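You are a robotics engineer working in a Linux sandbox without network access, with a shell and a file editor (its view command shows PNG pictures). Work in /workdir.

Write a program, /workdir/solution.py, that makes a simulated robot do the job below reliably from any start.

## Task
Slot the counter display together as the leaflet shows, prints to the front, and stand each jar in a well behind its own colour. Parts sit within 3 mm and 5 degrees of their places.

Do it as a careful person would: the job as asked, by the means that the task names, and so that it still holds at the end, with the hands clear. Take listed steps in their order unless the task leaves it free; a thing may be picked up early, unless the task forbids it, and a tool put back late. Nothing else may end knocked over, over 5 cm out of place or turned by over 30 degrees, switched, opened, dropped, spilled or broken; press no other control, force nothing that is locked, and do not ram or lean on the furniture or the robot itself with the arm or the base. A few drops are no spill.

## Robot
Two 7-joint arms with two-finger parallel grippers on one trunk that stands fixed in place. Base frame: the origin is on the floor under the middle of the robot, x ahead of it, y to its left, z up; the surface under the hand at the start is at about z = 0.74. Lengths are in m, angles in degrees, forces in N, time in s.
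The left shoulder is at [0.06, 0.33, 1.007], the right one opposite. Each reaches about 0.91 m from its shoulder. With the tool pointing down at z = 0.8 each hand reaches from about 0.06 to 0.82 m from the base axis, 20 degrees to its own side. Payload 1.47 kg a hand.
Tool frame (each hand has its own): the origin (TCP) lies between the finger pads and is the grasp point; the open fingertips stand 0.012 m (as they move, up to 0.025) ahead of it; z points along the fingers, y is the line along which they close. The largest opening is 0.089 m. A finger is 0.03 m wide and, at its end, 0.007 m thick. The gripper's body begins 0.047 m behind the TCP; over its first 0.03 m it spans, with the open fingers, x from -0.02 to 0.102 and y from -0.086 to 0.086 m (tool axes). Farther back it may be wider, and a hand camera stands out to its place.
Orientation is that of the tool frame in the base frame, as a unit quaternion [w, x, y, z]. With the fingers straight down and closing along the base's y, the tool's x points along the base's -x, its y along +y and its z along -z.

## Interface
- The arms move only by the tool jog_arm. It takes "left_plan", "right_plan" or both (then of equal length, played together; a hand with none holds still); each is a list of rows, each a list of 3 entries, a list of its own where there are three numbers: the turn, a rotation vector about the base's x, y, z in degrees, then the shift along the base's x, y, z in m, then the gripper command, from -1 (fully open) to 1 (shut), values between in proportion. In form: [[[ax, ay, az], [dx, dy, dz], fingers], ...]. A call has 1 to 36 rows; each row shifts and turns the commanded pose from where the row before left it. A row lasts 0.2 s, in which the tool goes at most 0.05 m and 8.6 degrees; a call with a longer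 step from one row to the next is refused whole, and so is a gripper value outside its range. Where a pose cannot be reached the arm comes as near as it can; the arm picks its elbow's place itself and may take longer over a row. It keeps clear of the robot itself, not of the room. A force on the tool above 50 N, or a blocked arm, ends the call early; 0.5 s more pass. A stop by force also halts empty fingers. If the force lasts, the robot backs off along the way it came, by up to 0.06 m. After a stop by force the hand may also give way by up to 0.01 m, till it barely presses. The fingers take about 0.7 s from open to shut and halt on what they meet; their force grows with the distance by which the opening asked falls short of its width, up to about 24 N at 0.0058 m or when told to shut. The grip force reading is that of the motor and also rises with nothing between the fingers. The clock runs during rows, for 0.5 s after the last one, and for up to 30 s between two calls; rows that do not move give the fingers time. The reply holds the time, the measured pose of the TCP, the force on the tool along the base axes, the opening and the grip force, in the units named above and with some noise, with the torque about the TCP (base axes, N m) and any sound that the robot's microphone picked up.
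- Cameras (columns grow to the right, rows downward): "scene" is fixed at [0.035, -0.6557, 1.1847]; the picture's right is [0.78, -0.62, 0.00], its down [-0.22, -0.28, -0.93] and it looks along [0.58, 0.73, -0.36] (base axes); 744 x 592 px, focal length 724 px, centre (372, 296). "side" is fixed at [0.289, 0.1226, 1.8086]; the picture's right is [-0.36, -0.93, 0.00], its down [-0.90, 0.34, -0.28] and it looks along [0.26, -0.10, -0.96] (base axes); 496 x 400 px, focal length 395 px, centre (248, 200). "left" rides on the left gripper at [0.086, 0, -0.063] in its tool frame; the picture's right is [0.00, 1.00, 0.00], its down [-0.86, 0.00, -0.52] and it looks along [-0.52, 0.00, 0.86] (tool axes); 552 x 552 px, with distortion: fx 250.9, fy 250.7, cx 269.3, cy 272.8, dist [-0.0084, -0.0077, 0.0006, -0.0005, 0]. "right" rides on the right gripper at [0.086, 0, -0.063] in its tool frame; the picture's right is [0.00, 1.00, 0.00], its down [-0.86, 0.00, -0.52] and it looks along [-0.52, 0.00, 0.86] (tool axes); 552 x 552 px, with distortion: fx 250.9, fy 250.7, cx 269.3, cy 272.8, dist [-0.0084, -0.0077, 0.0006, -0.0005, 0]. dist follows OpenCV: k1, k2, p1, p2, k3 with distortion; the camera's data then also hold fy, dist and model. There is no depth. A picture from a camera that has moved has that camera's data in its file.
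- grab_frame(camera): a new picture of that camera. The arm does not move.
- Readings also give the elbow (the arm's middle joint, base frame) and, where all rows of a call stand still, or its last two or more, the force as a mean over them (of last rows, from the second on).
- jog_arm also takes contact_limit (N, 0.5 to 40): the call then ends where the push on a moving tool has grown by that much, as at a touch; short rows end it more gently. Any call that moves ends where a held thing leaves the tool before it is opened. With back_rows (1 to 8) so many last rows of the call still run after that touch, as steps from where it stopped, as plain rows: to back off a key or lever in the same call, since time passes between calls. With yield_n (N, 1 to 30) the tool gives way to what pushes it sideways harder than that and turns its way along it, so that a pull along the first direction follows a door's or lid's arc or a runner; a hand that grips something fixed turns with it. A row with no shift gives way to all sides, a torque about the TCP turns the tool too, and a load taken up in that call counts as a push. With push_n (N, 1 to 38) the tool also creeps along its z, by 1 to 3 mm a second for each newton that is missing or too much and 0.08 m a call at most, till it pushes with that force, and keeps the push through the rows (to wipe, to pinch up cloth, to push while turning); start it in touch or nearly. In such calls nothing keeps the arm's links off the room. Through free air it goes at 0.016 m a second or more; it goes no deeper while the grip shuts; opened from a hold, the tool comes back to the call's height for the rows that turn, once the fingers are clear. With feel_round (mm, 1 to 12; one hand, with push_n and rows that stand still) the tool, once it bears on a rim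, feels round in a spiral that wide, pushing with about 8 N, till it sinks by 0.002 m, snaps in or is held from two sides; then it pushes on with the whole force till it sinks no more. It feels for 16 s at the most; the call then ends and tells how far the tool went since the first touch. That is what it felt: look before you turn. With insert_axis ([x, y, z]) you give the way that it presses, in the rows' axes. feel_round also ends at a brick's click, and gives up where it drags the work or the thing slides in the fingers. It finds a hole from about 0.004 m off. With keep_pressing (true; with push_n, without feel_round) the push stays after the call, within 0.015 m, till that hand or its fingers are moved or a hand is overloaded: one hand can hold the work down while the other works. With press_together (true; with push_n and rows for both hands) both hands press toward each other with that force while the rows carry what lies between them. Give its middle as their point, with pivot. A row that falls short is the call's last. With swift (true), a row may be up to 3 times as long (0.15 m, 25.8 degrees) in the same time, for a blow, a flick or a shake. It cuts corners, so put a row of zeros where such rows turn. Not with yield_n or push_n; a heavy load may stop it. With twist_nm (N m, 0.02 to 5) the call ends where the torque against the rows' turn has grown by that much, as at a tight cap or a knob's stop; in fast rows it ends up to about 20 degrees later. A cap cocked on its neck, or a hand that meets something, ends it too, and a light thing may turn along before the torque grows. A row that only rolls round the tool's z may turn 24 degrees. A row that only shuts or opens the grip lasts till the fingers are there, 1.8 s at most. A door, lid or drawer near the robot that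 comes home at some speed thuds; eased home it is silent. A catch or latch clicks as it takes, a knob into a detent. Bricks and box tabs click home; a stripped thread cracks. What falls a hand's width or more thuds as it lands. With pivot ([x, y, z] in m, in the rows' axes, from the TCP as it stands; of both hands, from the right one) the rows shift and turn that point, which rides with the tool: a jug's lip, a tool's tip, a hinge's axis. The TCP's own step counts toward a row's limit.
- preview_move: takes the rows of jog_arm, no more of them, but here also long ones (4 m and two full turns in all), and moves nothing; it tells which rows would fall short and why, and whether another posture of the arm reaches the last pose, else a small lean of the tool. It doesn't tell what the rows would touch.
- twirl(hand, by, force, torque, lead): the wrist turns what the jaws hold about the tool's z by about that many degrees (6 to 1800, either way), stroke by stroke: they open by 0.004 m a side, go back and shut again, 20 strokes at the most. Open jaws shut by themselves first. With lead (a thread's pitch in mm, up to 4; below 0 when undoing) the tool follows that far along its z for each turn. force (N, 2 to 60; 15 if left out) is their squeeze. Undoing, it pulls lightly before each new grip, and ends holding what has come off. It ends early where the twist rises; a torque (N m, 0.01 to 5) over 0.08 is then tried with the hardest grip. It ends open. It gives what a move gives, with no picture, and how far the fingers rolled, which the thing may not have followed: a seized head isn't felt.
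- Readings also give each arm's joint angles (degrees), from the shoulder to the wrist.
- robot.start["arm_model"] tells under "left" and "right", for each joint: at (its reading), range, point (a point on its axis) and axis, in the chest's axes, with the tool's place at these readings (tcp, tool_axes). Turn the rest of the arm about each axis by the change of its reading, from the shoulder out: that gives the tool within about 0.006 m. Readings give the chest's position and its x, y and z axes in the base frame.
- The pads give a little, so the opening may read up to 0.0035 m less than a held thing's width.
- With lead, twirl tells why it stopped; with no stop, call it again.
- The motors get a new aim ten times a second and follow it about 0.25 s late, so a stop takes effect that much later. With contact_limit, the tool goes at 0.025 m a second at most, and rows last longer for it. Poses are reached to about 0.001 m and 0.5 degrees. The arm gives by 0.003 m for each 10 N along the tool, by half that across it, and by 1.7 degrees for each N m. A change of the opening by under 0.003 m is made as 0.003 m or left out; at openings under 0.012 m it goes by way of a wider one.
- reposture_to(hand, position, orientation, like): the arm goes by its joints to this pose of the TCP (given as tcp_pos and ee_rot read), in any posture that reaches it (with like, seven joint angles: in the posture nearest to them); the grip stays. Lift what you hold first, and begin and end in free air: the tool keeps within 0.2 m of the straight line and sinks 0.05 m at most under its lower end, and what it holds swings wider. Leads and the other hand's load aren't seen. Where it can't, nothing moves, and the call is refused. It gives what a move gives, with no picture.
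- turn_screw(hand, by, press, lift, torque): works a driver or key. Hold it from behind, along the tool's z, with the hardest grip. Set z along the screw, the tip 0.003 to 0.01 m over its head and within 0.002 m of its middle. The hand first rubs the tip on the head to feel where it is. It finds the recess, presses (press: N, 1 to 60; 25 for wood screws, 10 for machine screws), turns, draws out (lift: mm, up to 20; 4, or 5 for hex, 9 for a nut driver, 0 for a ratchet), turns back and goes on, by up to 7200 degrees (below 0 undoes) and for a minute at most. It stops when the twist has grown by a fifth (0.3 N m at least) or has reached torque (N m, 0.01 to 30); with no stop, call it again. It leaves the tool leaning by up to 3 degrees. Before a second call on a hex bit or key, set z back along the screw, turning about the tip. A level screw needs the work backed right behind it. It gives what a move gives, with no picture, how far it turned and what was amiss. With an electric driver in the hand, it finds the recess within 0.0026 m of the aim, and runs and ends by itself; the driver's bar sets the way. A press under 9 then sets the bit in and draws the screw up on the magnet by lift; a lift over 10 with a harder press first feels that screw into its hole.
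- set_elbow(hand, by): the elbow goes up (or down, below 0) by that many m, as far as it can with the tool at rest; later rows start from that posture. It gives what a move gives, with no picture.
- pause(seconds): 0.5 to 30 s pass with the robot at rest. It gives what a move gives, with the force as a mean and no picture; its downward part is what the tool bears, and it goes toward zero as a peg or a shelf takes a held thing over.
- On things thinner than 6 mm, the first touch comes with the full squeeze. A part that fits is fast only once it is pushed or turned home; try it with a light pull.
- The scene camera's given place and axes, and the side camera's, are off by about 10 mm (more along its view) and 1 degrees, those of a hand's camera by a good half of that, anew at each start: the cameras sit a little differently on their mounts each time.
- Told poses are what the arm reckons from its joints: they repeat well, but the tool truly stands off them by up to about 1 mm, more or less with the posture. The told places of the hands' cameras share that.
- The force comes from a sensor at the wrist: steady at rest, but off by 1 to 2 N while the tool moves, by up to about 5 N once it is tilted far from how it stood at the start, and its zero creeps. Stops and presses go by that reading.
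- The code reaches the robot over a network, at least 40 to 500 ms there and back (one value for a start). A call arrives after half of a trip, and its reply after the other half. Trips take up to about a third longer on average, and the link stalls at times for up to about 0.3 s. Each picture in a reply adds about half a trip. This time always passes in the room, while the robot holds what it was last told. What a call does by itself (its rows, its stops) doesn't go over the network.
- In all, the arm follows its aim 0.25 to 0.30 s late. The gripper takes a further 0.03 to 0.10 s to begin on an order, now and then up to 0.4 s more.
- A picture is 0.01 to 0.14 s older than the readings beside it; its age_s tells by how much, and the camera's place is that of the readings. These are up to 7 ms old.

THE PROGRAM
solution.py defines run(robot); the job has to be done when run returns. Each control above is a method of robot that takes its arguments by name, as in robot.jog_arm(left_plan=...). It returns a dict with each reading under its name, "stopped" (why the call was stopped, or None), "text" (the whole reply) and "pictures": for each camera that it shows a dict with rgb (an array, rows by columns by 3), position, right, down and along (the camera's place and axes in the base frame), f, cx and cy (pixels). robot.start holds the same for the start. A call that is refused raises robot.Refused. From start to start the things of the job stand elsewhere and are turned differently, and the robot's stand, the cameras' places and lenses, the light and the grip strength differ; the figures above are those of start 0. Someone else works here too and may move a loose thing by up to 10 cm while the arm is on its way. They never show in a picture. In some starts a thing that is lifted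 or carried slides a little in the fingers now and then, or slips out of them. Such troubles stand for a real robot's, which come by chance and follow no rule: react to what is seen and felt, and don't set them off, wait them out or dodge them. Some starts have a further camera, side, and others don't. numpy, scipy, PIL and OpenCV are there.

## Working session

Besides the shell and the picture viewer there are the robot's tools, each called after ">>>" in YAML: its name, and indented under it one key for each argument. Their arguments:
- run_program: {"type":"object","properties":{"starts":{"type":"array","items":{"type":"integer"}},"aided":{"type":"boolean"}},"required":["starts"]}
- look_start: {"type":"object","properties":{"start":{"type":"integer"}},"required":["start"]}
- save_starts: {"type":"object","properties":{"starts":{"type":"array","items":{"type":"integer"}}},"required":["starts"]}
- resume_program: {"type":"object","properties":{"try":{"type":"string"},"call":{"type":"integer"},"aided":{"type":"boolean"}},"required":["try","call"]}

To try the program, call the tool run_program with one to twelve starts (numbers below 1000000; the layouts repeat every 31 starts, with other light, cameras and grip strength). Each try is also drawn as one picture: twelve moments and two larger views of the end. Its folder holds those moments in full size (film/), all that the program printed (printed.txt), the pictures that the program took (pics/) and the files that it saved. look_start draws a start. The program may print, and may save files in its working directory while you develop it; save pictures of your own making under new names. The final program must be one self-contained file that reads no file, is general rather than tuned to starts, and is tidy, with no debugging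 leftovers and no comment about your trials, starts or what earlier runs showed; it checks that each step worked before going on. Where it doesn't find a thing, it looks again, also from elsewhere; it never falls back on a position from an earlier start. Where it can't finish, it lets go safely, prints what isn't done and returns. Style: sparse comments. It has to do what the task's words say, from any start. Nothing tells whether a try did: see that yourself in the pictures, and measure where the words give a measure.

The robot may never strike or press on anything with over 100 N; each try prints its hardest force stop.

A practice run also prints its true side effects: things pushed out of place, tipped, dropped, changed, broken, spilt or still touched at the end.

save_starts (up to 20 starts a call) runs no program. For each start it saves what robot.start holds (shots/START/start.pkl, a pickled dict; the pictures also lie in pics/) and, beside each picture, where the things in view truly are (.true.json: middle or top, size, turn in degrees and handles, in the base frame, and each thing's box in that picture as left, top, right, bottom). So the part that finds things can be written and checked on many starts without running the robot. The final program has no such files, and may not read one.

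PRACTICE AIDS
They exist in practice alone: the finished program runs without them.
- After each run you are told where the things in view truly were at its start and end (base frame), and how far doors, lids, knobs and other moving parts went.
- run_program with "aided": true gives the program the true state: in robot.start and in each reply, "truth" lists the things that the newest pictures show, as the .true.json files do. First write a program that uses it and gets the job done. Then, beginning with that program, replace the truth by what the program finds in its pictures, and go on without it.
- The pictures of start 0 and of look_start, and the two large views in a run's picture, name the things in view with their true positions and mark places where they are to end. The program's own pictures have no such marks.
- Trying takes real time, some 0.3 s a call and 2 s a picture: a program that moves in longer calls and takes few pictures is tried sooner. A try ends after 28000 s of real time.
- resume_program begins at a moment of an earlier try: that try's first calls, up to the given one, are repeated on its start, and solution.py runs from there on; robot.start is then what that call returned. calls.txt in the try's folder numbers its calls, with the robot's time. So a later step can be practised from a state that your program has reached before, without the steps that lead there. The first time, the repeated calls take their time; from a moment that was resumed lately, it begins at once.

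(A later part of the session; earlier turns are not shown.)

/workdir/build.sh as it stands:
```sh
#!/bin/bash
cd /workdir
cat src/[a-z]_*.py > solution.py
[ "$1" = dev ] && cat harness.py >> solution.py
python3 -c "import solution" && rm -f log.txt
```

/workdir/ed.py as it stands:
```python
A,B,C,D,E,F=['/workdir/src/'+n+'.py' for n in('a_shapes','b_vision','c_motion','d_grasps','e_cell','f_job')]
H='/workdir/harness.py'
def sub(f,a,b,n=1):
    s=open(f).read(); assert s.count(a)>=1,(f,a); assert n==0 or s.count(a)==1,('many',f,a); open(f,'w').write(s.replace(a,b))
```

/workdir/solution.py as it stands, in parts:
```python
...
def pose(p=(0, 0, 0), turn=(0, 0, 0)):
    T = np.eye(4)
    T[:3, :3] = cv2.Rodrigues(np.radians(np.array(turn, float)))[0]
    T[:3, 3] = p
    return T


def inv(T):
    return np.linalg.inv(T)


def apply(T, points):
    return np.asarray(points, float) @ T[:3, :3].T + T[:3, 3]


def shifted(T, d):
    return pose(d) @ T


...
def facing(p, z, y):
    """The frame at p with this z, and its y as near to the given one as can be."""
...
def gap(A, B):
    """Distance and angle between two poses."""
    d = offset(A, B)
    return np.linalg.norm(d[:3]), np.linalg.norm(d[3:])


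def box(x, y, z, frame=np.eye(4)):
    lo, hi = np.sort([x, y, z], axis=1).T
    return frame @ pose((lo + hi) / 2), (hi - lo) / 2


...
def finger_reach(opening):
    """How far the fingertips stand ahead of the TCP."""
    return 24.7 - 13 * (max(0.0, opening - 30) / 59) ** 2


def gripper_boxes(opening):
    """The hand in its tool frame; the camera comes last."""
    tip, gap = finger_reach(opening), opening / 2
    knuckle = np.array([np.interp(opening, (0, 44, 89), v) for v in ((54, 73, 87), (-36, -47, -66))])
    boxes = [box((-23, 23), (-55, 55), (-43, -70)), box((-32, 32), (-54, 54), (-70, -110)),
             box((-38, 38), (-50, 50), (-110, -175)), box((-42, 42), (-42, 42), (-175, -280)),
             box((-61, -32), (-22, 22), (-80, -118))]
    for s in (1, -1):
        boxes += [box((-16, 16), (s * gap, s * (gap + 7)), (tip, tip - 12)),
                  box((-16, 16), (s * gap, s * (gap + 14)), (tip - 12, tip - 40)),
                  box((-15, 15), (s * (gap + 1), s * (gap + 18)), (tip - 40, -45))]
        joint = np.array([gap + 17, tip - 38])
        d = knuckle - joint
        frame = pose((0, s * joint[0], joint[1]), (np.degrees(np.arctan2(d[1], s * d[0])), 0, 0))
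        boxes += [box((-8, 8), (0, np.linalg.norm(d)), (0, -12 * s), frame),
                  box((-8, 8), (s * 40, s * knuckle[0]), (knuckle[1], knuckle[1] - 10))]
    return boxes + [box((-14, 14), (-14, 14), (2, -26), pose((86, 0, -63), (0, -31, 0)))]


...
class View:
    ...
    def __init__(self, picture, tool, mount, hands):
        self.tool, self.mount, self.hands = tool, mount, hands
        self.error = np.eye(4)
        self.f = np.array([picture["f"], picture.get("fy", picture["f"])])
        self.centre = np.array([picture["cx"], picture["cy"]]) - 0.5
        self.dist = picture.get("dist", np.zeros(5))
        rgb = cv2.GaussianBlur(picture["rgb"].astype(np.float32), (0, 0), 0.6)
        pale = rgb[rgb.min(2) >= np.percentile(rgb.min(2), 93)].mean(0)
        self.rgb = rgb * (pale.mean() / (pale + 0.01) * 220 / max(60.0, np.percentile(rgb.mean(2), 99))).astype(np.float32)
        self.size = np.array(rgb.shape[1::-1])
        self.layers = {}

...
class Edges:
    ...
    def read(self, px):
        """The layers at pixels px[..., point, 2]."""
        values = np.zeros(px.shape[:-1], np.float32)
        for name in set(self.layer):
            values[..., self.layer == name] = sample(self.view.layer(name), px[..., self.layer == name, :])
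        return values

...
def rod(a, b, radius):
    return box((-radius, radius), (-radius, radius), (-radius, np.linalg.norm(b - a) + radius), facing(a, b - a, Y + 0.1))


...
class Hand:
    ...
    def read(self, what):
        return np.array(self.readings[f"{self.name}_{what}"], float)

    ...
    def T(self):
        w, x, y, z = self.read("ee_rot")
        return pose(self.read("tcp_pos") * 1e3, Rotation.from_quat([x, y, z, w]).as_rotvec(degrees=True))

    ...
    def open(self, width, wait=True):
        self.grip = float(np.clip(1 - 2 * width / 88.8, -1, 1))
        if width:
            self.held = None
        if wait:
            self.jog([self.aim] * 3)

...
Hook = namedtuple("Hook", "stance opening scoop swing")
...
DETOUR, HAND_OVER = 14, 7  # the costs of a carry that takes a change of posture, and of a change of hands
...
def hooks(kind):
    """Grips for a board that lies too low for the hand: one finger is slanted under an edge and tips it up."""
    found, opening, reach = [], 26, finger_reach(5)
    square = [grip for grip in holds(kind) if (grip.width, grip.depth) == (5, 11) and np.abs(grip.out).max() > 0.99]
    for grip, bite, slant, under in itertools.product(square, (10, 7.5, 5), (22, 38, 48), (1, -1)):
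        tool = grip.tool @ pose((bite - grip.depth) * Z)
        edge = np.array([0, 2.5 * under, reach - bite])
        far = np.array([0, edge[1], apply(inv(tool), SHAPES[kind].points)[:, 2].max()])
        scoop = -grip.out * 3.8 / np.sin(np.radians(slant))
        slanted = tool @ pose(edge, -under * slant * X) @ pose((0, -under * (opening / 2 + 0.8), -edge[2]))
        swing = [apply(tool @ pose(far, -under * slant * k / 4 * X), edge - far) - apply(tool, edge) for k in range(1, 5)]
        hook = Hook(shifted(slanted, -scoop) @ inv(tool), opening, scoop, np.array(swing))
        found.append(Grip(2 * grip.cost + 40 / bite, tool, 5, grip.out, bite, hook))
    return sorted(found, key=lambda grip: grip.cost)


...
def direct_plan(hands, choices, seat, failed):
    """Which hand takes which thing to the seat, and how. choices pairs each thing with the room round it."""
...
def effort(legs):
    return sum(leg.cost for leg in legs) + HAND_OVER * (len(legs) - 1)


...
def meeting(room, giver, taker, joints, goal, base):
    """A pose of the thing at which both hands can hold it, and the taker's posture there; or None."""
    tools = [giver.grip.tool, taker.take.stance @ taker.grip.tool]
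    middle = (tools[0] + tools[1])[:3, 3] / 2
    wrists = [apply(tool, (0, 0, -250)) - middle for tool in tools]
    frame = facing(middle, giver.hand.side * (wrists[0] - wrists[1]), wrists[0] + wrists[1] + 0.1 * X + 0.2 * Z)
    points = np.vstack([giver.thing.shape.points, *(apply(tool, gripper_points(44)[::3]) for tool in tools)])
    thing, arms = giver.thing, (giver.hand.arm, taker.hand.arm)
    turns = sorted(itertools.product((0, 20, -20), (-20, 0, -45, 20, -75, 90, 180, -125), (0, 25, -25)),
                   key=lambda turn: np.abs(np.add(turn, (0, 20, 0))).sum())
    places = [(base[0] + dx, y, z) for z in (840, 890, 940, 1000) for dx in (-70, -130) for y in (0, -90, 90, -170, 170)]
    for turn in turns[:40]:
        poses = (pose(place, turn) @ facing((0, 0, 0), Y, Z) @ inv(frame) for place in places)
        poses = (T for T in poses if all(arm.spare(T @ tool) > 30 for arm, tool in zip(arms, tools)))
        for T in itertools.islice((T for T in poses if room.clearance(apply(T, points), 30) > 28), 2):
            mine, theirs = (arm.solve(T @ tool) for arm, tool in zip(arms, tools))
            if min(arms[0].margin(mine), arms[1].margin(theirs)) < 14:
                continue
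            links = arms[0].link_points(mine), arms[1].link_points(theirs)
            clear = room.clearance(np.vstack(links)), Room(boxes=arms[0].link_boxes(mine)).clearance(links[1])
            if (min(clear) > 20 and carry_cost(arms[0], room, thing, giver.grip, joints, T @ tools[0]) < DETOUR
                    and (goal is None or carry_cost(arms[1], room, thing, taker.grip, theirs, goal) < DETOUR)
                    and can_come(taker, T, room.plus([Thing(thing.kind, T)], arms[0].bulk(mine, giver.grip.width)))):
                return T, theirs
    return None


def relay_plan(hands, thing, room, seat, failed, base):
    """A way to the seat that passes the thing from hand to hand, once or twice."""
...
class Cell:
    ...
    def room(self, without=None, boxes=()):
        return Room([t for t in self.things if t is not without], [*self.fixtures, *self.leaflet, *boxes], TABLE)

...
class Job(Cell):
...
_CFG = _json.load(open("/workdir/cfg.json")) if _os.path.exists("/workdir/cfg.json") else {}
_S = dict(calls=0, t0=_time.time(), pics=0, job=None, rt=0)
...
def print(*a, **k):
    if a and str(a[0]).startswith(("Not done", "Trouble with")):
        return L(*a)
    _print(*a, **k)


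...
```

```bash
cd /workdir; cat src/f_job.py
```

```text
Step = namedtuple("Step", "name kind colour seat")
NUDGES = [(0, 0), (0, 0), (0.5, 0.5), (-0.5, -0.5), (0, 0), (1, -1), (-1, 1), (-0.5, 0.5), (0.5, -0.5),
          (0, 1.5), (0, -1.5), (0, 0)]


def seated(thing, seat):
    """The pose that the thing would have in the seat, turned as it is where that is free."""
    yaw = np.degrees(np.arctan2(*(inv(seat) @ thing.T)[1::-1, 0]))
    return seat @ pose(turn=(0, 0, {"jar": yaw, "deck": 180 * round(yaw / 180)}.get(thing.kind, 0)))


def misfit(thing, seat):
    """How far the thing stands off its seat along x and y, and over it, at the worst points."""
    points = thing.shape.points[thing.shape.points[:, 2] < 60]
    d = apply(thing.T, points) - apply(seated(thing, seat), points)
    return (*np.abs(d[:, :2]).max(0), d[:, 2].max())


def sits(thing, seat):
    leaning = thing.kind == "header" and gap(thing.T, seat)[1] > 2.5
    return np.all(np.less(misfit(thing, seat), (4, 4, 2.5))) and not leaning


class Job(Cell):
    def __init__(self, robot):
        super().__init__(robot)
        self.steps, self.tries, self.failed = [], collections.Counter(), collections.defaultdict(list)

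    @property
    def done(self):
        return {thing.placed: thing for thing in self.things if thing.placed}

    def leaflet_steps(self, colours):
        """The leaflet's steps. Each seat is worked out from the parts that it rests on."""
        def in_groove(y):
            def seat():
                first = self.done.get("left side board") if y < 0 else None
                drift = apply(inv(self.base.T) @ first.T, (0, 0, 40))[1] - SPAN if first else 0
                return self.base.T @ pose((0, y + np.clip(drift, -0.6, 0.6), -GROOVE_DEPTH))
            return seat

        def across(u, engaged, bottom):
            def seat():
                a, b = (apply(self.done[side + " side board"].T, (u, 0, engaged)) for side in ("left", "right"))
                return facing((a + b) / 2, self.base.T[:3, 2], a - b) @ pose((0, 0, bottom - engaged))
            return seat

        def on(name, p):
            def seat():
                T = self.done[name].T
                return facing(T[:3, 3], T[:3, 2], T[:3, 1] * np.sign(T[:3, 1] @ self.base.T[:3, 1])) @ pose(p)
            return seat

        steps = [Step("left side board", "side", None, in_groove(SPAN)),
                 Step("right side board", "side", None, in_groove(-SPAN)),
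                 Step("lower deck", "deck", None, across(-38.5, 54, 44)),
                 Step("upper deck", "deck", None, across(35, 99, 89)),
                 Step("back board", "back", None, across(68, 70, GROOVE_DEPTH)),
                 Step("riser", "riser", None, across(2, 70, GROOVE_DEPTH)),
                 Step("front board", "front", None, across(-70.5, 36, GROOVE_DEPTH)),
                 Step("header", "header", None, on("back board", (0, 0, 137.5)))]
        return steps + [Step(f"{colour} jar in the {deck}", "jar", colour, on(deck, (0, y, DECK_THICK - WELL_DEPTH)))
                        for deck in ("upper deck", "lower deck") for y, colour in zip(WELLS, colours)]

    def confirm(self, view, thing):
        """Whether the thing still stands there, as far as the view tells. Its place is brought up to date."""
        before, across = thing.T, int(HANDLING[thing.kind].closing[1])
        if len(Edges(view, thing, self.things).P) < 15:
            return True
        ranges = {"jar": {0: (6, 1), 1: (6, 1)}, "deck": {0: (5, 1), 1: (5, 1), 5: (2, 1)}}
        ranges, slack = ranges.get(thing.kind, {across: (1, 1), 4 - across: (4, 0.5)}), CLOSE[thing.kind]
        if self.astray(thing):
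            ranges, slack = dict.fromkeys(range(3), (3, 1.5)), (1.5, 1.5, 1.5, 1, 1, thing.kind != "jar")
        search([view], thing, self.things, nearby(before, ranges), 2)
        if fit([view], {thing: slack}, self.things, priors={thing: before})[thing][0] > 0.4:
            return True
        thing.T = before
        return False

    def strays(self, hand, thing):
        """Looks at a thing and its loose neighbours, and returns those that are gone."""
        view, ahead = hand.look(), apply(hand.T, [(0, 0, 50)])
        near = [t for t in self.things if t is not thing and t.kind in ("jar", "deck") and not t.placed
                and Room([t]).clearance(ahead, far=130) < 130]
        return [thing] * (not self.confirm(view, thing)) + self.missing([view], near)

    def seize(self, leg):
        """Closes the hand that stands round the thing. Returns whether it has it."""
        hand, thing, grip = leg.hand, leg.thing, leg.grip
        lag = (hand.aim - thing.T @ leg.take.stance @ grip.tool)[:3, 3]
        if np.linalg.norm(lag) > 4:
            return False
        if grip.hook:
            under, *swing = swung(shifted(thing.T, max(0, lag[2]) * Z), grip)
            hand.move([under], 1.5, touch=8)
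            hand.open(0)
            hand.move(swing, 5, touch=15)
        elif grip.depth < 4:
            hand.move([backed_off(thing.T @ leg.take.stance, grip, -1)], 2)
        return hand.pinch(thing, grip)

    def fetch(self, leg):
        """Picks the thing up. Returns False if things have moved and it takes a new plan."""
        hand, thing, above = leg.hand, leg.thing, leg.grip.depth + APPROACH

        def tool(distance):
            return backed_off(thing.T @ leg.take.stance, leg.grip, distance)

        self.park(hand.other)
        if not self.travel(hand, tool(above)):
            raise Trouble("there is no way to it")
        hand.open(leg.take.opening)
        gone = self.strays(hand, thing)
        if gone:
            self.seek(gone)
            return False
        hand.move([tool(above), tool(0)], 4, touch=6)
        edge_on = leg.grip.width == 5  # then little of it shows between the fingers
        if gap(hand.T, tool(0))[0] < 3 and (self.confirm(hand.look(), thing) or edge_on):
            if self.seize(leg):
                thing.places.append(hand.T @ hand.grasp)
                if not self.withdraw(hand, lift_height(hand.arm, self.room(thing), hand.points(SAG), hand.aim), 15):
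                    raise Trouble("it does not lift")
                return True
            hand.open(leg.take.opening)
        hand.move([shifted(hand.aim, (tool(above) - tool(0))[:3, 3])], 4, touch=8)
        self.seek([thing])
        raise Trouble("it could not be gripped")

    def hand_over(self, giver, taker):
        """Passes the held thing to the other hand."""
        hand, thing, above = taker.hand, taker.thing, taker.grip.depth + APPROACH

        def tool(distance):
            return backed_off(thing.T @ taker.take.stance, taker.grip, distance)

        self.park(hand)
        if not self.travel(giver.hand, giver.put @ inv(giver.hand.grasp)):
            raise Trouble("there is no way to the other hand")
        if not any(self.travel(hand, T) for T in entries(taker, thing.T)):
            raise Trouble("the other hand can't come to it")
        hand.open(taker.take.opening)
        for distance in (above - 8, 0):
            self.gauge(giver.hand)
            reached = hand.move([tool(above - 8), tool(distance)], 5, touch=5)
        if reached and hand.pinch(thing, taker.grip):
            giver.hand.open(openings(giver.grip.width)[1])
            hand, taker = giver.hand, giver
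        else:
            hand.open(taker.take.opening)
        away = (hand.aim @ inv(taker.grip.tool))[:3, :3] @ taker.grip.out
        hand.move([shifted(hand.aim, (taker.grip.depth + APPROACH + 45) * away)], 6, touch=8)
        self.park(hand)
        if giver.hand.held:
            raise Trouble("the other hand could not grip it")

    def post(self, hand, thing, seat):
        """Brings the free hand to where its camera sees the thing go in, face on."""
        worker = hand.other
        low = shifted(seat, HANDLING[thing.kind].mouth * Z)
        points = apply(low, thing.shape.points[::len(thing.shape.points) // 60])
        target, face = points.mean(0), self.base.T[:3, int(thing.kind == "side")]
        lowered = [(shifted(T, (seat - thing.T)[:3, 3]), half) for T, half in worker.bulk()]
        room = self.room(boxes=worker.bulk() + lowered)
        blockers = [b for t in self.things if t is not thing for b in t.boxes()]
        blockers += [(low @ inv(worker.grasp) @ T, half) for T, half in gripper_boxes(worker.opening)]
        options = []
        for place in itertools.product(range(60, 301, 15), (28, 42, 56), (230, 290)):
            eye = apply(gaze(target, *place, 0), NOMINAL_MOUNT[:3, 3])
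            cost = 3 - 3 * abs(unit(target - eye) @ face) + 4 * hidden(points, eye, blockers).mean() + place[2] / 120
            options += [(cost + 0.3 * (spin % 180 > 0), gaze(target, *place, spin)) for spin in range(0, 360, 45)]
        options.sort(key=lambda option: option[0])
        fitting = (T for _, T in options if self.fits(hand, T, room))
        if not any(self.travel(hand, T) for T in itertools.islice(fitting, 20)):
            raise Trouble("there is no place to watch from")

    def measure(self, hand, thing, slack, poses, priors=None):
        """Finds the thing and what it goes into in the pictures of both hands."""
        views = [hand.look(), hand.other.look()]
        targets = {t: FITTED[t.kind] for t in self.things if t is self.base or t.placed and t.kind != "jar"}
        before, best = {t: t.T for t in (*targets, thing)}, None
        for searching in (False, True):
            if searching:
                search(views, thing, self.things, poses, 2)
            found = fit(views, {**targets, thing: slack}, self.things, (3.5, 2, 1.5), ARM_ERROR, priors=priors)
            if best is None or found[thing][0] > best[0][0] + 0.03:
                best = found[thing], {t: t.T for t in before if t is thing or found[t][0] > 0.55}
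            for t, T in before.items():
                t.T = T
            if best[0][0] > 0.8:
                break
        (share, points), after = best
        if share < 0.4 or points < 30:
            return False
        for t, T in after.items():
            t.T = T
        return True

    def gauge(self, hand):
        """Measures how the thing sits in the fingers."""
        if not hand.holding():
            raise Trouble("it has slipped out")
        thing, closing = hand.held, np.abs(hand.hold.tool[:3, 1]).round()
        firm = closing @ HANDLING[thing.kind].closing
        slack = np.r_[np.where(closing, 0.7, 4), np.where(closing, 3, 0.2 if firm else 2.5)]
        slack[5] *= thing.kind != "jar"
        grasp = squared(hand.hold, hand.grasp) if firm else hand.grasp
        poses = nearby(hand.T, {0: (12, 2), 2: (12, 2), 4: (8, 1)}, (0, 0, 15))
        if not firm:
            poses = np.vstack([poses, nearby(hand.T, {3: (8, 1), 4: (20, 1.5), 5: (4, 1)}, (0, 0, 20))])
        if not self.measure(hand, thing, slack, poses @ grasp, {thing: hand.T @ grasp}):
            raise Trouble("it is not seen in the hand")
        hand.grasp = inv(hand.T) @ thing.T

    def stops(self, hand, goal):
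        """Poses to pass on the way to a goal, so that a load that falls stays on the mat."""
        kind, (ahead, aside, _) = hand.held.kind, self.base.T[:3, :3].T
        here, there = (apply(inv(self.base.T), (T @ hand.grasp)[:3, 3])[1] for T in (hand.aim, goal))
        if kind == "jar" and abs(here) > 170:
            return [shifted(goal, (170 * np.sign(here) - there) * aside)]
        if kind == "header":
            return [shifted(goal, -45 * ahead)]
        if kind == "back" and hand.held.upright():
            return [T @ pose(turn=-12 * aside @ T[:3, :3]) for T in (hand.aim, shifted(goal, -55 * ahead))]
        return []

    def insert(self, leg, step):
        """Lines the held thing up over its seat, lets it in as far as the fingers can go, and lets go."""
        hand, thing, how, site = leg.hand, leg.thing, HANDLING[step.kind], leg.put

        def tool(rise, nudge=(0, 0)):
            return shifted(step.seat() @ site.stance, (*nudge, rise)) @ inv(hand.grasp)

        extra = (8,) if step.kind == "jar" else (24, 12)
        high = how.hover + next((h for h in extra if hand.arm.spare(tool(how.hover + h)) > 8), 0)
        for stop in self.stops(hand, tool(high)):
            self.glide(hand, stop)
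        if not self.travel(hand, tool(high)):
            raise Trouble("there is no way to its place")
        self.post(hand.other, thing, step.seat() @ site.stance)
        self.gauge(hand)
        grip = leg.grip._replace(tool=inv(hand.grasp))
        site = put_site(hand.arm, self.room(thing), thing, step.seat(), grip, 40, site.stance) or site
        hand.move([tool(high)], 4, touch=5)
        shy = -1 + 0.4 * turn_of(site.stance)[1] if step.kind in ("back", "riser", "front") else 0
        for ahead in np.add(shy, (0, -2, 2, -4, 3.5)):  # a board passes the decks and posts with little room
            way = [tool(how.hover, (ahead, 0)), tool((how.hover + how.mouth + 6) / 2, (ahead, 0)), tool(how.mouth + 6)]
            if hand.move([shifted(hand.aim, max(0, (way[0] - hand.aim)[2, 3]) * Z), *way], 4, touch=5):
                break
            self.gauge(hand)
        for attempt, nudge in enumerate(NUDGES):
            self.gauge(hand)
            if gap(hand.T, tool(0))[1] > 10:
                raise Trouble("it can't be turned into line")
            end = site.rise or -0.5
            hand.move([tool(how.mouth + 5, nudge), tool(how.mouth + 2, nudge), tool(end, nudge)], 1.4, touch=5)
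            self.gauge(hand)
            x, y, over = misfit(thing, step.seat() @ site.stance)
            in_line = x < 3 and y < (0.6 + 0.2 * attempt if thing.kind == "side" else 3)
            if in_line and over < min(site.rise + 3, how.mouth - 2.5):
                hand.open(site.opening)
                self.withdraw(hand, leg.grip.depth + APPROACH - 6)
                return
            hand.move([shifted(hand.aim, (how.mouth + 6 - min(over, how.mouth)) * Z)], 3)
        raise Trouble("it does not go in")

    def settle(self, leg, step):
        """Checks that the thing sits home, and presses it with the shut fingertips if it stands high."""
        hand, thing, how = leg.hand, leg.thing, HANDLING[step.kind]
        slack = (1.5, 1.5, 6, 1.5, 1.5, 0.7 * (thing.kind != "jar"))
        for force in (6, 12, None):
            heights, home = np.arange(-1, max(0, misfit(thing, step.seat())[2]) + 1), seated(thing, step.seat())
            poses = np.array([between(shifted(thing.T, (h - heights[-1]) * Z), shifted(home, h * Z), share)
                              for h in heights for share in (0, 0.25, 0.5, 0.75, 1)])
            if not self.measure(hand, thing, slack, poses):
                break
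            x, y, over = misfit(thing, step.seat())
            if max(x, y) > 4 or over > how.mouth:
                break
            if over < 2:
                thing.placed = step.name
                return
            if force:
                down = shifted(thing.T @ inv(hand.grasp), (leg.grip.depth - over - 1) * Z)
                hand.open(0)
                hand.move([shifted(down, (over + 6) * Z), down], 1.4, touch=force)
                hand.move([shifted(down, (APPROACH - 4) * Z)], 4)
        thing.T = home
        self.seek([thing])
        raise Trouble("it was not seen to sit right")

    def put_back(self, hand):
        """Sets the held thing down where it has rested before, or else on a free part of the mat."""
        thing, opening, room = hand.held, openings(hand.hold.width)[0], self.room(hand.held)
        points = apply(thing.T, thing.shape.points)
        foot = np.r_[points[:, :2].mean(0), points[:, 2].min()]
        spots = [apply(self.base.T, (x, y * hand.side, -BASE_THICK)) for x in (-140, -60, 20) for y in (290, 200, 0)]
        free = [shifted(thing.T, spot - foot) for spot in spots if room.clearance(points + spot - foot + 12 * Z) > 11]
        for goal in (T @ inv(hand.grasp) for T in thing.places[::-1] + free):
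            with contextlib.suppress(Trouble):
                if hand.holding() and room.clearance(apply(goal, gripper_points(opening))) > -1:
                    self.park(hand.other)
                    if self.travel(hand, shifted(goal, (LIFT + SAG) * Z)):
                        break
        if hand.holding():
            lowest = apply(thing.T, thing.shape.points)[:, 2].min()
            hand.move([shifted(hand.aim, (TABLE - lowest) * Z)], 2, touch=5)
            hand.open(opening)
        hand.held = None
        self.withdraw(hand, 50)

    def recover(self):
        """Frees the hands after a step went wrong, and finds what they had."""
        for hand in self.hands:
            thing = hand.held
            if thing:
                self.put_back(hand)
                self.seek([thing])

    def candidates(self, step):
        return [t for t in self.things if (t.kind, t.colour) == (step.kind, step.colour) and not t.placed]

    def plan(self, step):
        """A way to do the step, or none; one that clears up a fallen thing comes first."""
        things, seat, failed = self.candidates(step), step.seat(), self.failed[step.name]
        way_in = [Thing(step.kind, shifted(seat, h * Z)) for h in np.linspace(0, HANDLING[step.kind].hover, 3)]
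        blocking = {t for t in self.things if t is not self.base and not t.placed and overlaps(t, way_in)}
        for group in (*([t] for t in things if self.astray(t)), [t for t in things if not self.astray(t)]):
            group = [t for t in group if blocking <= {t}]
            if group:
                plans = [direct_plan(self.hands, [(t, self.room(t)) for t in group], seat, failed)]
                if not plans[0] or effort(plans[0]) > DETOUR:
                    plans.append(relay_plan(self.hands, group[0], self.room(group[0]), seat, failed, self.base.T[:3, 3]))
                if any(plans):
                    return min(filter(None, plans), key=effort)
        return []

    def attempt(self, step):
        """One try at a step."""
        for thing in self.candidates(step):
            if sits(thing, step.seat()):
                thing.placed = step.name
                return
        self.tries[step.name] += 1
        legs = self.plan(step)
        if not legs:
            self.tries[step.name] += 2
            self.seek([t for t in self.lost + self.things if t.kind == step.kind and not t.placed
                       and t.colour == step.colour])
            raise Trouble("no grip fits" if self.candidates(step) else "it is not to be seen")
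        try:
            if self.fetch(legs[0]):
                for giver, taker in zip(legs, legs[1:]):
                    self.hand_over(giver, taker)
                self.insert(legs[-1], step)
                self.settle(legs[-1], step)
        except Trouble:
            if self.tries[step.name] > 1 or all(hand.holding() for hand in self.hands if hand.held):
                self.failed[step.name] += legs
            self.recover()
            raise

    def open_steps(self):
        return [step for step in self.steps if step.name not in self.done]

    def next_step(self):
        """The first open step. A jar that gives trouble waits for the others; a board holds up all the rest."""
        steps = self.open_steps()
        if steps and steps[0].kind == "jar":
            steps.sort(key=lambda step: self.tries[step.name] // 6)
        return steps[0] if steps and self.tries[steps[0].name] < 9 else None

    def review(self):
        """Looks the display over, and opens the steps again whose things have been knocked."""
        views, header = [], self.done.get("header")
        for hand in self.hands[::-1]:
            self.park(hand.other)
            views += self.glance(hand, apply(self.base.T, (0, 0, 90)), 15, 50, 0, 300)
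        gone = self.missing(views, [t for t in self.done.values() if t.kind in ("jar", "header")])
        if gone:
            self.seek(gone)
        elif header and self.glance(self.hands[0], apply(header.T, (0, 0, 70)), 65, 40, 0, 250):
            leans = nearby(header.T, {4: (6, 1)}, (0, 0, 16))
            self.measure(self.hands[0], header, (1.5, 1.5, 0.5, 0.2, 3, 0.2), leans)
            if not sits(header, next(step for step in self.steps if step.name == "header").seat()):
                header.placed = None

    def work(self):
        self.steps = self.leaflet_steps(self.survey())
        for _ in range(3):
            for step in iter(self.next_step, None):
                try:
                    self.attempt(step)
                except Trouble as trouble:
                    print(f"Trouble with the {step.name}: {trouble}.")
            self.review()
            if not self.next_step():
                return

    def finish(self):
        """Lets go of what is still held and takes the hands away."""
        for hand in self.hands:
            with contextlib.suppress(Trouble):
                if hand.held:
                    self.put_back(hand)
        for hand in self.hands:
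            with contextlib.suppress(Trouble):
                self.park(hand)


def run(robot):
    job = Job(robot)
    try:
        job.work()
    except Trouble as trouble:
        print(f"Stopped: {trouble}.")
    job.finish()
    for name in [step.name for step in job.open_steps()] if job.steps else ["whole job"]:
        print(f"Not done: the {name}.")
```

```bash
cd /workdir; cp -r src old/src_v5; awk 'length>120{print FILENAME":"FNR": "length}' src/*.py; python3 -m pyflakes --version 2>&1 | head -1; python3 -m pycodestyle --version 2>&1 | head -1; cat harness.py
```

```text
src/b_vision.py:51: 123
src/c_motion.py:84: 122
src/d_grasps.py:104: 122
src/d_grasps.py:295: 121
src/f_job.py:335: 121
python3.13: No module named pyflakes
python3.13: No module named pycodestyle


# ---- dev harness (not part of the final program) ----
import pickle as _pickle, time as _time, os as _os, traceback as _tb, json as _json
np.set_printoptions(precision=1, suppress=True, linewidth=200)
_CFG = _json.load(open("/workdir/cfg.json")) if _os.path.exists("/workdir/cfg.json") else {}
_S = dict(calls=0, t0=_time.time(), pics=0, job=None, rt=0)
_START = (_os.getcwd().rsplit("start", 1) + [""])[1]
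_log = open("log.txt", "w", buffering=1)


_rec = open("rec.pkl", "wb")


def _swivel(r, h):
    hand = _S["job"].hands[h == "right"]
    P = hand.arm.frames(np.radians(r[h + "_joint angles"]))[1]
    u = unit(P[5] - P[1])
    side = unit(np.cross(Z, u))
    return hand.side * np.degrees(np.arctan2((P[3] - P[1]) @ side, (P[3] - P[1]) @ np.cross(u, side)))


def L(*a):
    print("[%d %.0fs]" % (_S["calls"], _S["rt"]), *a, file=_log)


def _inject(f, k):
    job, key = _S["job"], "left_plan" if "left_plan" in k else "right_plan"
    rows, hand = k[key], _S["job"].hands[key == "right_plan"] if _S["job"] else None
    if not (_S.get("drop") and hand.held and "contact_limit" not in k and sum(np.linalg.norm(r[1]) for r in rows) > 0.09):
        return f(**k)
    _S["drop"] = False
    r = int(_S["rng"].integers(1, max(2, int(len(rows) * 0.75))))
    wide = float(np.clip(1 - 2 * (hand.opening + 12) / 88.8, -1, 1))
    f(**{key: rows[:r] + [[a, b, wide] for a, b, _ in rows[r:r + 3]] + [[[0, 0, 0], [0, 0, 0], wide]] * 3})
    _S["calls"] += 1
    reply = dict(f(**{key: [[[0, 0, 0], [0, 0, 0], 1.0]] * 3}))
    reply["stopped"] = "INJECTED: the held thing left the tool"
    return reply


class _Spy:
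    def __init__(self, robot):
        self._r = robot

    def __getattr__(self, name):
        f = getattr(self._r, name)
        if name in ("start", "Refused"):
            return f

        def call(**k):
            _S["calls"] += 1
            try:
                r = _inject(f, k) if name == "jog_arm" else f(**k)
            except Exception as e:
                L("  REFUSED", name, str(e)[:200])
                raise
            _S["rt"] = r.get("time_s", _S["rt"])
            _S["last"] = r
            _pickle.dump((name, k, {a: b for a, b in r.items() if a != "pictures"}), _rec)
            _rec.flush()
            if name == "preview_move":
                if "fall short" in r["text"]:
                    L("  preview:", r["text"][:300].replace("\n", " "))
            elif name != "grab_frame":
                h = k.get("hand") or ("left" if "left_plan" in k else "right")
                sound = [l for l in r["text"].split("\n") if "sound" in l.lower() or "heard" in l.lower()]
                L("  %s %s n%d%s" % (name[:3], h[0], len(k.get(h + "_plan", [])), " c%g" % k["contact_limit"] if "contact_limit" in k else ""),
                  np.array(r[h + "_tcp_pos"]) * 1e3, "F", np.array(r[h + "_wrist_force"]), "w%.1f" % (r[h + "_opening"] * 1e3),
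                  "sw %d J7 %d" % (_swivel(r, h), r[h + "_joint angles"][6]), r["stopped"] or "", *sound)
            return r
        return call


def _wrap(cls, name, show=lambda a, r: ""):
    f = getattr(cls, name)

    def g(*a, **k):
        t = _time.process_time()
        r = f(*a, **k)
        L(name, show(a, r), "cpu %.1f" % (_time.process_time() - t))
        return r
    setattr(cls, name, g)


def _p(T):
    return np.r_[T[:3, 3], turn_of(T)]


_look = Hand.look


def _look2(self):
    v = _look(self)
    _S["pics"] += 1
    v.id = _S["calls"]
    cv2.imwrite("v%d.png" % v.id, np.clip(v.rgb, 0, 255).astype(np.uint8)[..., ::-1])
    v.truth = _S["last"].get("truth")
    return v


Hand.look = _look2
_fit = fit


def fit(views, targets, things, *a, **k):
    before = {t: t.T for t in targets}
    r = _fit(views, targets, things, *a, **k)
    if len(views) <= 2 and _S.get("surveyed") and targets or len(targets) > 10 and not _S.get("surveyed"):
        L("   fit", [v.id for v in views], "; ".join("%s %.2f/%d %s" % (t.colour or t.kind, *r[t], offset(before[t], t.T) if targets[t] is not None and (not t.placed or np.abs(offset(before[t], t.T)).max() > 0.45) else "") for t in targets),
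          "err", *[_p(v.error) for v in views[:2] if np.abs(_p(v.error)).max() > 0])
    if len(views) <= 2 and _S.get("surveyed") or len(targets) > 10:
        _pickle.dump(dict(views=[dict(id=v.id, tool=v.tool, mount=v.mount.T, error=v.error, hands=v.hands, f=v.f, centre=v.centre, dist=v.dist, truth=v.truth) for v in views],
                          things=[(t.kind, t.colour, t.T, t.placed, t in targets) for t in {*things, *targets}]), open("fit%d.pkl" % _S["calls"], "wb"))
    return r


_misfit = misfit


def misfit(thing, seat):
    r = _misfit(thing, seat)
    L("   misfit %.1f %.1f %.1f" % r, offset(seat, thing.T), "at", _p(thing.T))
    return r


def _legs(a, legs):
    out = ["thing %s" % _p(legs[0].thing.T)]
    for p in legs:
        out.append("%s c%.1f w%d tip %s z %s y %s take w%d %s" % (p.hand.name, p.cost, p.grip.width, apply(p.grip.tool, (0, 0, 24.7)), p.grip.tool[:3, 2], p.grip.tool[:3, 1], p.take.opening, turn_of(p.take.stance))
                   + (" put h%.1f %s" % (p.put.rise, turn_of(p.put.stance)) if p is legs[-1] else " meet %s" % _p(p.put)))
    if len(legs) > 1:
        _print("relay%d" % len(legs), end="; ")
    return "\n      ".join(out)


_wrap(Job, "plan", lambda a, r: _legs(a, r) if r else "NONE")
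_fallen = fallen


def fallen(kind, colour, views, things, cloud, guesses):
    t = _time.process_time()
    T = _fallen(kind, colour, views, things, cloud, guesses)
    thing = Thing(kind, np.eye(4) if T is None else T, colour)
    names = {'side': 'side board', 'deck': 'deck', 'front': 'front board', 'riser': 'riser', 'back': 'back board', 'header': 'header'}
    true = {tuple(x["centre"]): x for v in views for x in v.truth or [] if (colour or names[kind]) in x["name"]}
    c = apply(thing.T, (thing.shape.points.min(0) + thing.shape.points.max(0)) / 2)
    L("FALLEN", colour or kind, "NONE" if T is None else "%s tilt %d" % (c, np.degrees(np.arccos(T[2, 2]))), "true", [(np.round(np.array(k) * 1e3).tolist(), x.get("tilt")) for k, x in true.items()],
      [v.id for v in views], "cpu %.1f" % (_time.process_time() - t))
    _pickle.dump(dict(views=[_view(v) for v in views], things=[(t.kind, t.colour, t.T, t.placed, t is thing) for t in (*things, thing)], fixtures=_S["job"].fixtures, cloud=cloud, guesses=guesses),
                 open("fit%d.pkl" % _S["calls"], "wb"))
    return T


def _view(v):
    return dict(id=v.id, tool=v.tool, mount=v.mount.T, error=v.error, hands=v.hands, f=v.f, centre=v.centre, dist=v.dist, truth=v.truth)


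_wrap(Cell, "calibrate", lambda a, r: "%s n%d mount %s base %s" % (a[1].name, len(r), offset(NOMINAL_MOUNT, a[1].mount.T), _p(a[0].base.T)))
_wrap(Cell, "take_stock", lambda a, r: str(r))
_wrap(Cell, "travel", lambda a, r: "%s %s" % (a[1].name, r))
_wrap(Job, "post", lambda a, r: "eye %s" % (apply(a[1].T, NOMINAL_MOUNT[:3, 3]) - a[3][:3, 3]))
_wrap(Job, "seek", lambda a, r: "%s" % [t.colour or t.kind for t in a[1]])
_wrap(Job, "hand_over")
_wrap(Job, "review")
_missing = Cell.missing


def _missing2(self, views, things):
    r = _missing(self, views, things)
    if r:
        L("MISSING", [(t.colour or t.kind, t.placed) for t in r])
    return r


Cell.missing = _missing2
_wrap(Job, "put_back")
_wrap(Job, "gauge", lambda a, r: "grasp %s" % _p(inv(a[1].grasp)))
_recover = Job.recover


def _recover2(self):
    import sys
    L("RECOVER", repr(sys.exc_info()[1]))
    print("R%d:%s" % (_S["calls"], "".join(w[0] for w in str(sys.exc_info()[1]).split())), end="; ")
    return _recover(self)


Job.recover = _recover2
_do, _survey, _run = Job.attempt, Job.survey, run


def _dump(job):
    _pickle.dump(dict(things=[(t.kind, t.colour, t.T, t.placed) for t in job.things], places=[t.places for t in job.things], done={k: job.things.index(t) for k, t in job.done.items()},
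                      fixtures=job.fixtures, leaflet=job.leaflet, colours=_S["colours"], calls=_S["calls"],
                      hands=[(h.mount.T, h.aim, h.grip) for h in job.hands]), open("state%d.pkl" % _S["calls"], "wb"))


def _survey2(self):
    _S["job"] = self
    if _CFG.get("resume"):
        s = _pickle.load(open(_CFG["resume"], "rb"))
        for (kind, colour, T, placed), places in zip(s["things"], s["places"]):
            self.things.append(Thing(kind, T, colour))
            self.things[-1].placed, self.things[-1].places = placed, places
        self.base, self.fixtures, self.leaflet = self.things[0], s["fixtures"], s["leaflet"]
        for k, i in s["done"].items():
            self.things[i].placed = k
        for h, (m, aim, grip) in zip(self.hands, s["hands"]):
            h.mount.T, h.aim, h.grip = m, aim, grip
        _S["calls"], _S["colours"] = s["calls"], s["colours"]
    else:
        _S["colours"] = _survey(self)
        L("survey", _S["colours"], *[offset(NOMINAL_MOUNT, h.mount.T) for h in self.hands])
        for t in self.things:
            L("  ", t.kind, t.colour or "", _p(t.T))
    _S["surveyed"] = True
    return _S["colours"]


def _do2(self, step):
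    _dump(self)
    if len(self.done) >= _CFG.get("stop", 99):
        raise SystemExit
    fresh = step.name not in _S.setdefault("seen", set())
    _S["seen"].add(step.name)
    _S["step"] = _S.get("step", len(self.done) - 1) + fresh
    if "rng" not in _S:
        seed = int(abs(self.hands[0].robot.start["left_tcp_pos"][0] * 1e4 + self.hands[0].robot.start["right_tcp_pos"][1] * 1e7))
        _S["rng"] = np.random.default_rng(seed + _CFG.get("seed", 0))
    _S["drop"] = fresh and _S["step"] in _CFG.get("drop", {}).get(_START, _CFG.get("drop", {}).get("all", []))
    if _S["step"] >= _CFG.get("until", {}).get(_START, _CFG.get("until", {}).get("all", 99)):
        raise SystemExit
    L("STEP", len(self.done), step.name, "real %.0f" % (_time.time() - _S["t0"]))
    return _do(self, step)


Job.survey, Job.attempt = _survey2, _do2


_grips = grips
if _CFG.get('wells'):
    def grips(kind):
        return well_grips(kind) if kind == 'deck' else _grips(kind)
if _CFG.get('ends'):
    _take = take_site

    def take_site(arm, room, thing, grip, budget):
        return None if thing.kind == 'jar' and not thing.upright() and grip.width == 36 else _take(arm, room, thing, grip, budget)
if _CFG.get('steps'):
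    _steps = Job.leaflet_steps
    Job.leaflet_steps = lambda self, c: _steps(self, c)[:_CFG['steps']]
if _START in _CFG.get('knock', []):
    _review = Job.review

    def _review2(self):
        if not _S.get('knocked'):
            _S['knocked'], hand, T = True, self.hands[0], self.done['header'].T
            self.park(hand.other)
            hand.open(0)
            A = facing(apply(T, (-36, 0, 100)), X - Z, -Y)
            self.travel(hand, A)
            hand.move([shifted(A, 17 * X), A], 1.4)
        return _review(self)
    Job.review = _review2
_print = print


def print(*a, **k):
    if a and str(a[0]).startswith(("Not done", "Trouble with")):
        return L(*a)
    _print(*a, **k)


class _Skip(Exception):
    pass


def run(robot):
    try:
        _run(_Spy(robot))
    except SystemExit:
        pass
    except Exception:
        L(_tb.format_exc())
        print(_tb.format_exc()[-200:])
    print("done", len(_S["job"].done), "real %.0f" % (_time.time() - _S["t0"]))
    L("cwd", _os.getcwd())
    L("END real %.0f cpu %.0f pics %d" % (_time.time() - _S["t0"], _time.process_time(), _S["pics"]))
    if _S["job"] and _S["job"].things:
        _pickle.dump([(t.kind, t.colour, t.T, t.placed) for t in _S["job"].things], open("end.pkl", "wb"))
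```

```bash
cd /workdir; cat > e18.py <<'EOF'
from ed import *
sub(B, """        self.rgb = rgb * (pale.mean() / (pale + 0.01) * 220 / max(60.0, np.percentile(rgb.mean(2), 99))).astype(np.float32)
""", """        gain = pale.mean() / (pale + 0.01) * 220 / max(60.0, np.percentile(rgb.mean(2), 99))
        self.rgb = rgb * gain.astype(np.float32)
""")
sub(C, """    return box((-radius, radius), (-radius, radius), (-radius, np.linalg.norm(b - a) + radius), facing(a, b - a, Y + 0.1))
""", """    across = (-radius, radius)
    return box(across, across, (-radius, np.linalg.norm(b - a) + radius), facing(a, b - a, Y + 0.1))
""")
sub(D, """        swing = [apply(tool @ pose(far, -under * slant * k / 4 * X), edge - far) - apply(tool, edge) for k in range(1, 5)]
        hook = Hook(shifted(slanted, -scoop) @ inv(tool), opening, scoop, np.array(swing))
""", """        arc = [apply(tool @ pose(far, -under * slant * k / 4 * X), edge - far) for k in range(1, 5)]
        hook = Hook(shifted(slanted, -scoop) @ inv(tool), opening, scoop, arc - apply(tool, edge))
""")
sub(D, """    places = [(base[0] + dx, y, z) for z in (840, 890, 940, 1000) for dx in (-70, -130) for y in (0, -90, 90, -170, 170)]
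""", """    places = [(base[0] + dx, y, z) for z in (840, 890, 940, 1000) for dx in (-70, -130)
              for y in (0, -90, 90, -170, 170)]
""")
sub(F, """                plans = [direct_plan(self.hands, [(t, self.room(t)) for t in group], seat, failed)]
                if not plans[0] or effort(plans[0]) > DETOUR:
                    plans.append(relay_plan(self.hands, group[0], self.room(group[0]), seat, failed, self.base.T[:3, 3]))
""", """                choices = [(t, self.room(t)) for t in group]
                plans = [direct_plan(self.hands, choices, seat, failed)]
                if not plans[0] or effort(plans[0]) > DETOUR:
                    plans.append(relay_plan(self.hands, *choices[0], seat, failed, self.base.T[:3, 3]))
""")
sub(F, "gap(thing.T, seat)[1] > 2.5", "gap(thing.T, seat)[1] > 3")
sub(A, """    tip, gap = finger_reach(opening), opening / 2
""", """    tip, pad = finger_reach(opening), opening / 2
""")
sub(A, """        boxes += [box((-16, 16), (s * gap, s * (gap + 7)), (tip, tip - 12)),
                  box((-16, 16), (s * gap, s * (gap + 14)), (tip - 12, tip - 40)),
                  box((-15, 15), (s * (gap + 1), s * (gap + 18)), (tip - 40, -45))]
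        joint = np.array([gap + 17, tip - 38])
""", """        boxes += [box((-16, 16), (s * pad, s * (pad + 7)), (tip, tip - 12)),
                  box((-16, 16), (s * pad, s * (pad + 14)), (tip - 12, tip - 40)),
                  box((-15, 15), (s * (pad + 1), s * (pad + 18)), (tip - 40, -45))]
        joint = np.array([pad + 17, tip - 38])
""")
sub(H, """_print = print
""", """if _START in _CFG.get('reseat', []):
    _sits, _fetch = sits, Job.fetch

    def sits(thing, seat):
        r = _sits(thing, seat)
        if thing.kind == 'header' and thing.placed and not _S.get('reseated'):
            _S['reseated'] = 1
        return r and not (thing.kind == 'header' and _S.get('reseated') == 1)

    def _fetch2(self, leg):
        if _S.get('reseated'):
            _S['reseated'] = 2
        return _fetch(self, leg)
    Job.fetch = _fetch2
_print = print
""")
EOF
python3 e18.py; ./build.sh; awk 'length>120{print FILENAME":"FNR": "length}' src/*.py
cat > lint.py <<'EOF'
import ast,collections,re
src=open('solution.py').read(); tree=ast.parse(src)
loads=collections.Counter()
for n in ast.walk(tree):
    if isinstance(n,ast.Name) and isinstance(n.ctx,ast.Load): loads[n.id]+=1
    if isinstance(n,ast.Attribute) and isinstance(n.ctx,ast.Load): loads[n.attr]+=1
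for n in ast.walk(tree):
    if isinstance(n,(ast.FunctionDef,ast.ClassDef)) and not loads[n.name] and not n.name.startswith('__'): print('unused def',n.name)
    if isinstance(n,ast.Attribute) and isinstance(n.ctx,ast.Store) and not loads[n.attr]: print('unused attr',n.attr,n.lineno)
    if isinstance(n,(ast.Import,ast.ImportFrom)):
        for a in n.names:
            if not loads[a.asname or a.name]: print('unused import',a.name)
    if isinstance(n,ast.FunctionDef):
        l={m.id for m in ast.walk(n) if isinstance(m,ast.Name) and isinstance(m.ctx,ast.Load)}
        for m in ast.walk(n):
            if isinstance(m,ast.Name) and isinstance(m.ctx,ast.Store) and m.id not in l and m.id!='_': print('unused local',n.name,m.id,m.lineno)
        for a in n.args.args:
            if a.arg not in l and a.arg!='self': print('unused arg',n.name,a.arg)
for n in tree.body:
    if isinstance(n,ast.Assign):
        for m in ast.walk(n):
            if isinstance(m,ast.Name) and isinstance(m.ctx,ast.Store) and not loads[m.id]: print('unused global',m.id)
EOF
python3 lint.py; grep -n "#" solution.py; grep -n "namedtuple\|collections\." solution.py
```

```text
unused def run
242:        self.places, self.placed = [], None  # where it has rested; the step that it has done
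618:        score = score * np.interp(lowest - TABLE, (-8, -3, 25, 45), (0, 1, 1, 0.75))  # most things reach the table
667:        self.limits[5, 0] = np.radians(12)  # keeps the wrist from flipping over
668:        self.limits[6] += np.radians((-14, 14))  # the elbow swings to make up for the last joint
981:# closing, width: the thing's axis that the fingers shut along, and its size there; spans: other sizes to pinch;
982:# mouth, hover: heights over the seat; pivot: height in the thing about which it may lean as it goes in
991:# tool: its pose on the thing; out: the way off the thing; depth: how far it is along that way
993:# stance: how the tool comes down; scoop, swing: its shifts to get under the edge and, once shut, to raise it
996:# One hand's share of a move. Where the other hand takes over, put is the thing's pose at the meeting.
999:DETOUR, HAND_OVER = 14, 7  # the costs of a carry that takes a change of posture, and of a change of hands
1036:        z = pose(turn=-tilt * Y)[:3, :3] @ -Z  # by an ear, which reaches further
1343:# How far a thing may be off its estimate, in its own axes: at first sight, under the hand, and in the display
1406:    if abs(axis[2]) > np.cos(np.radians(10)):  # it can't rest that little off upright
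1771:        edge_on = leg.grip.width == 5  # then little of it shows between the fingers
1899:        for ahead in np.add(shy, (0, -2, 2, -4, 3.5)):  # a board passes the decks and posts with little room
6:from collections import namedtuple
523:    probes = collections.defaultdict(list)
983:Handling = namedtuple("Handling", "closing width spans depths mouth hover pivot")
992:Grip = namedtuple("Grip", "cost tool width out depth hook", defaults=[None])
994:Hook = namedtuple("Hook", "stance opening scoop swing")
995:Site = namedtuple("Site", "cost stance opening rise joints")
997:Leg = namedtuple("Leg", "cost hand thing grip take put")
1654:Step = namedtuple("Step", "name kind colour seat")
1680:        self.steps, self.tries, self.failed = [], collections.Counter(), collections.defaultdict(list)
```

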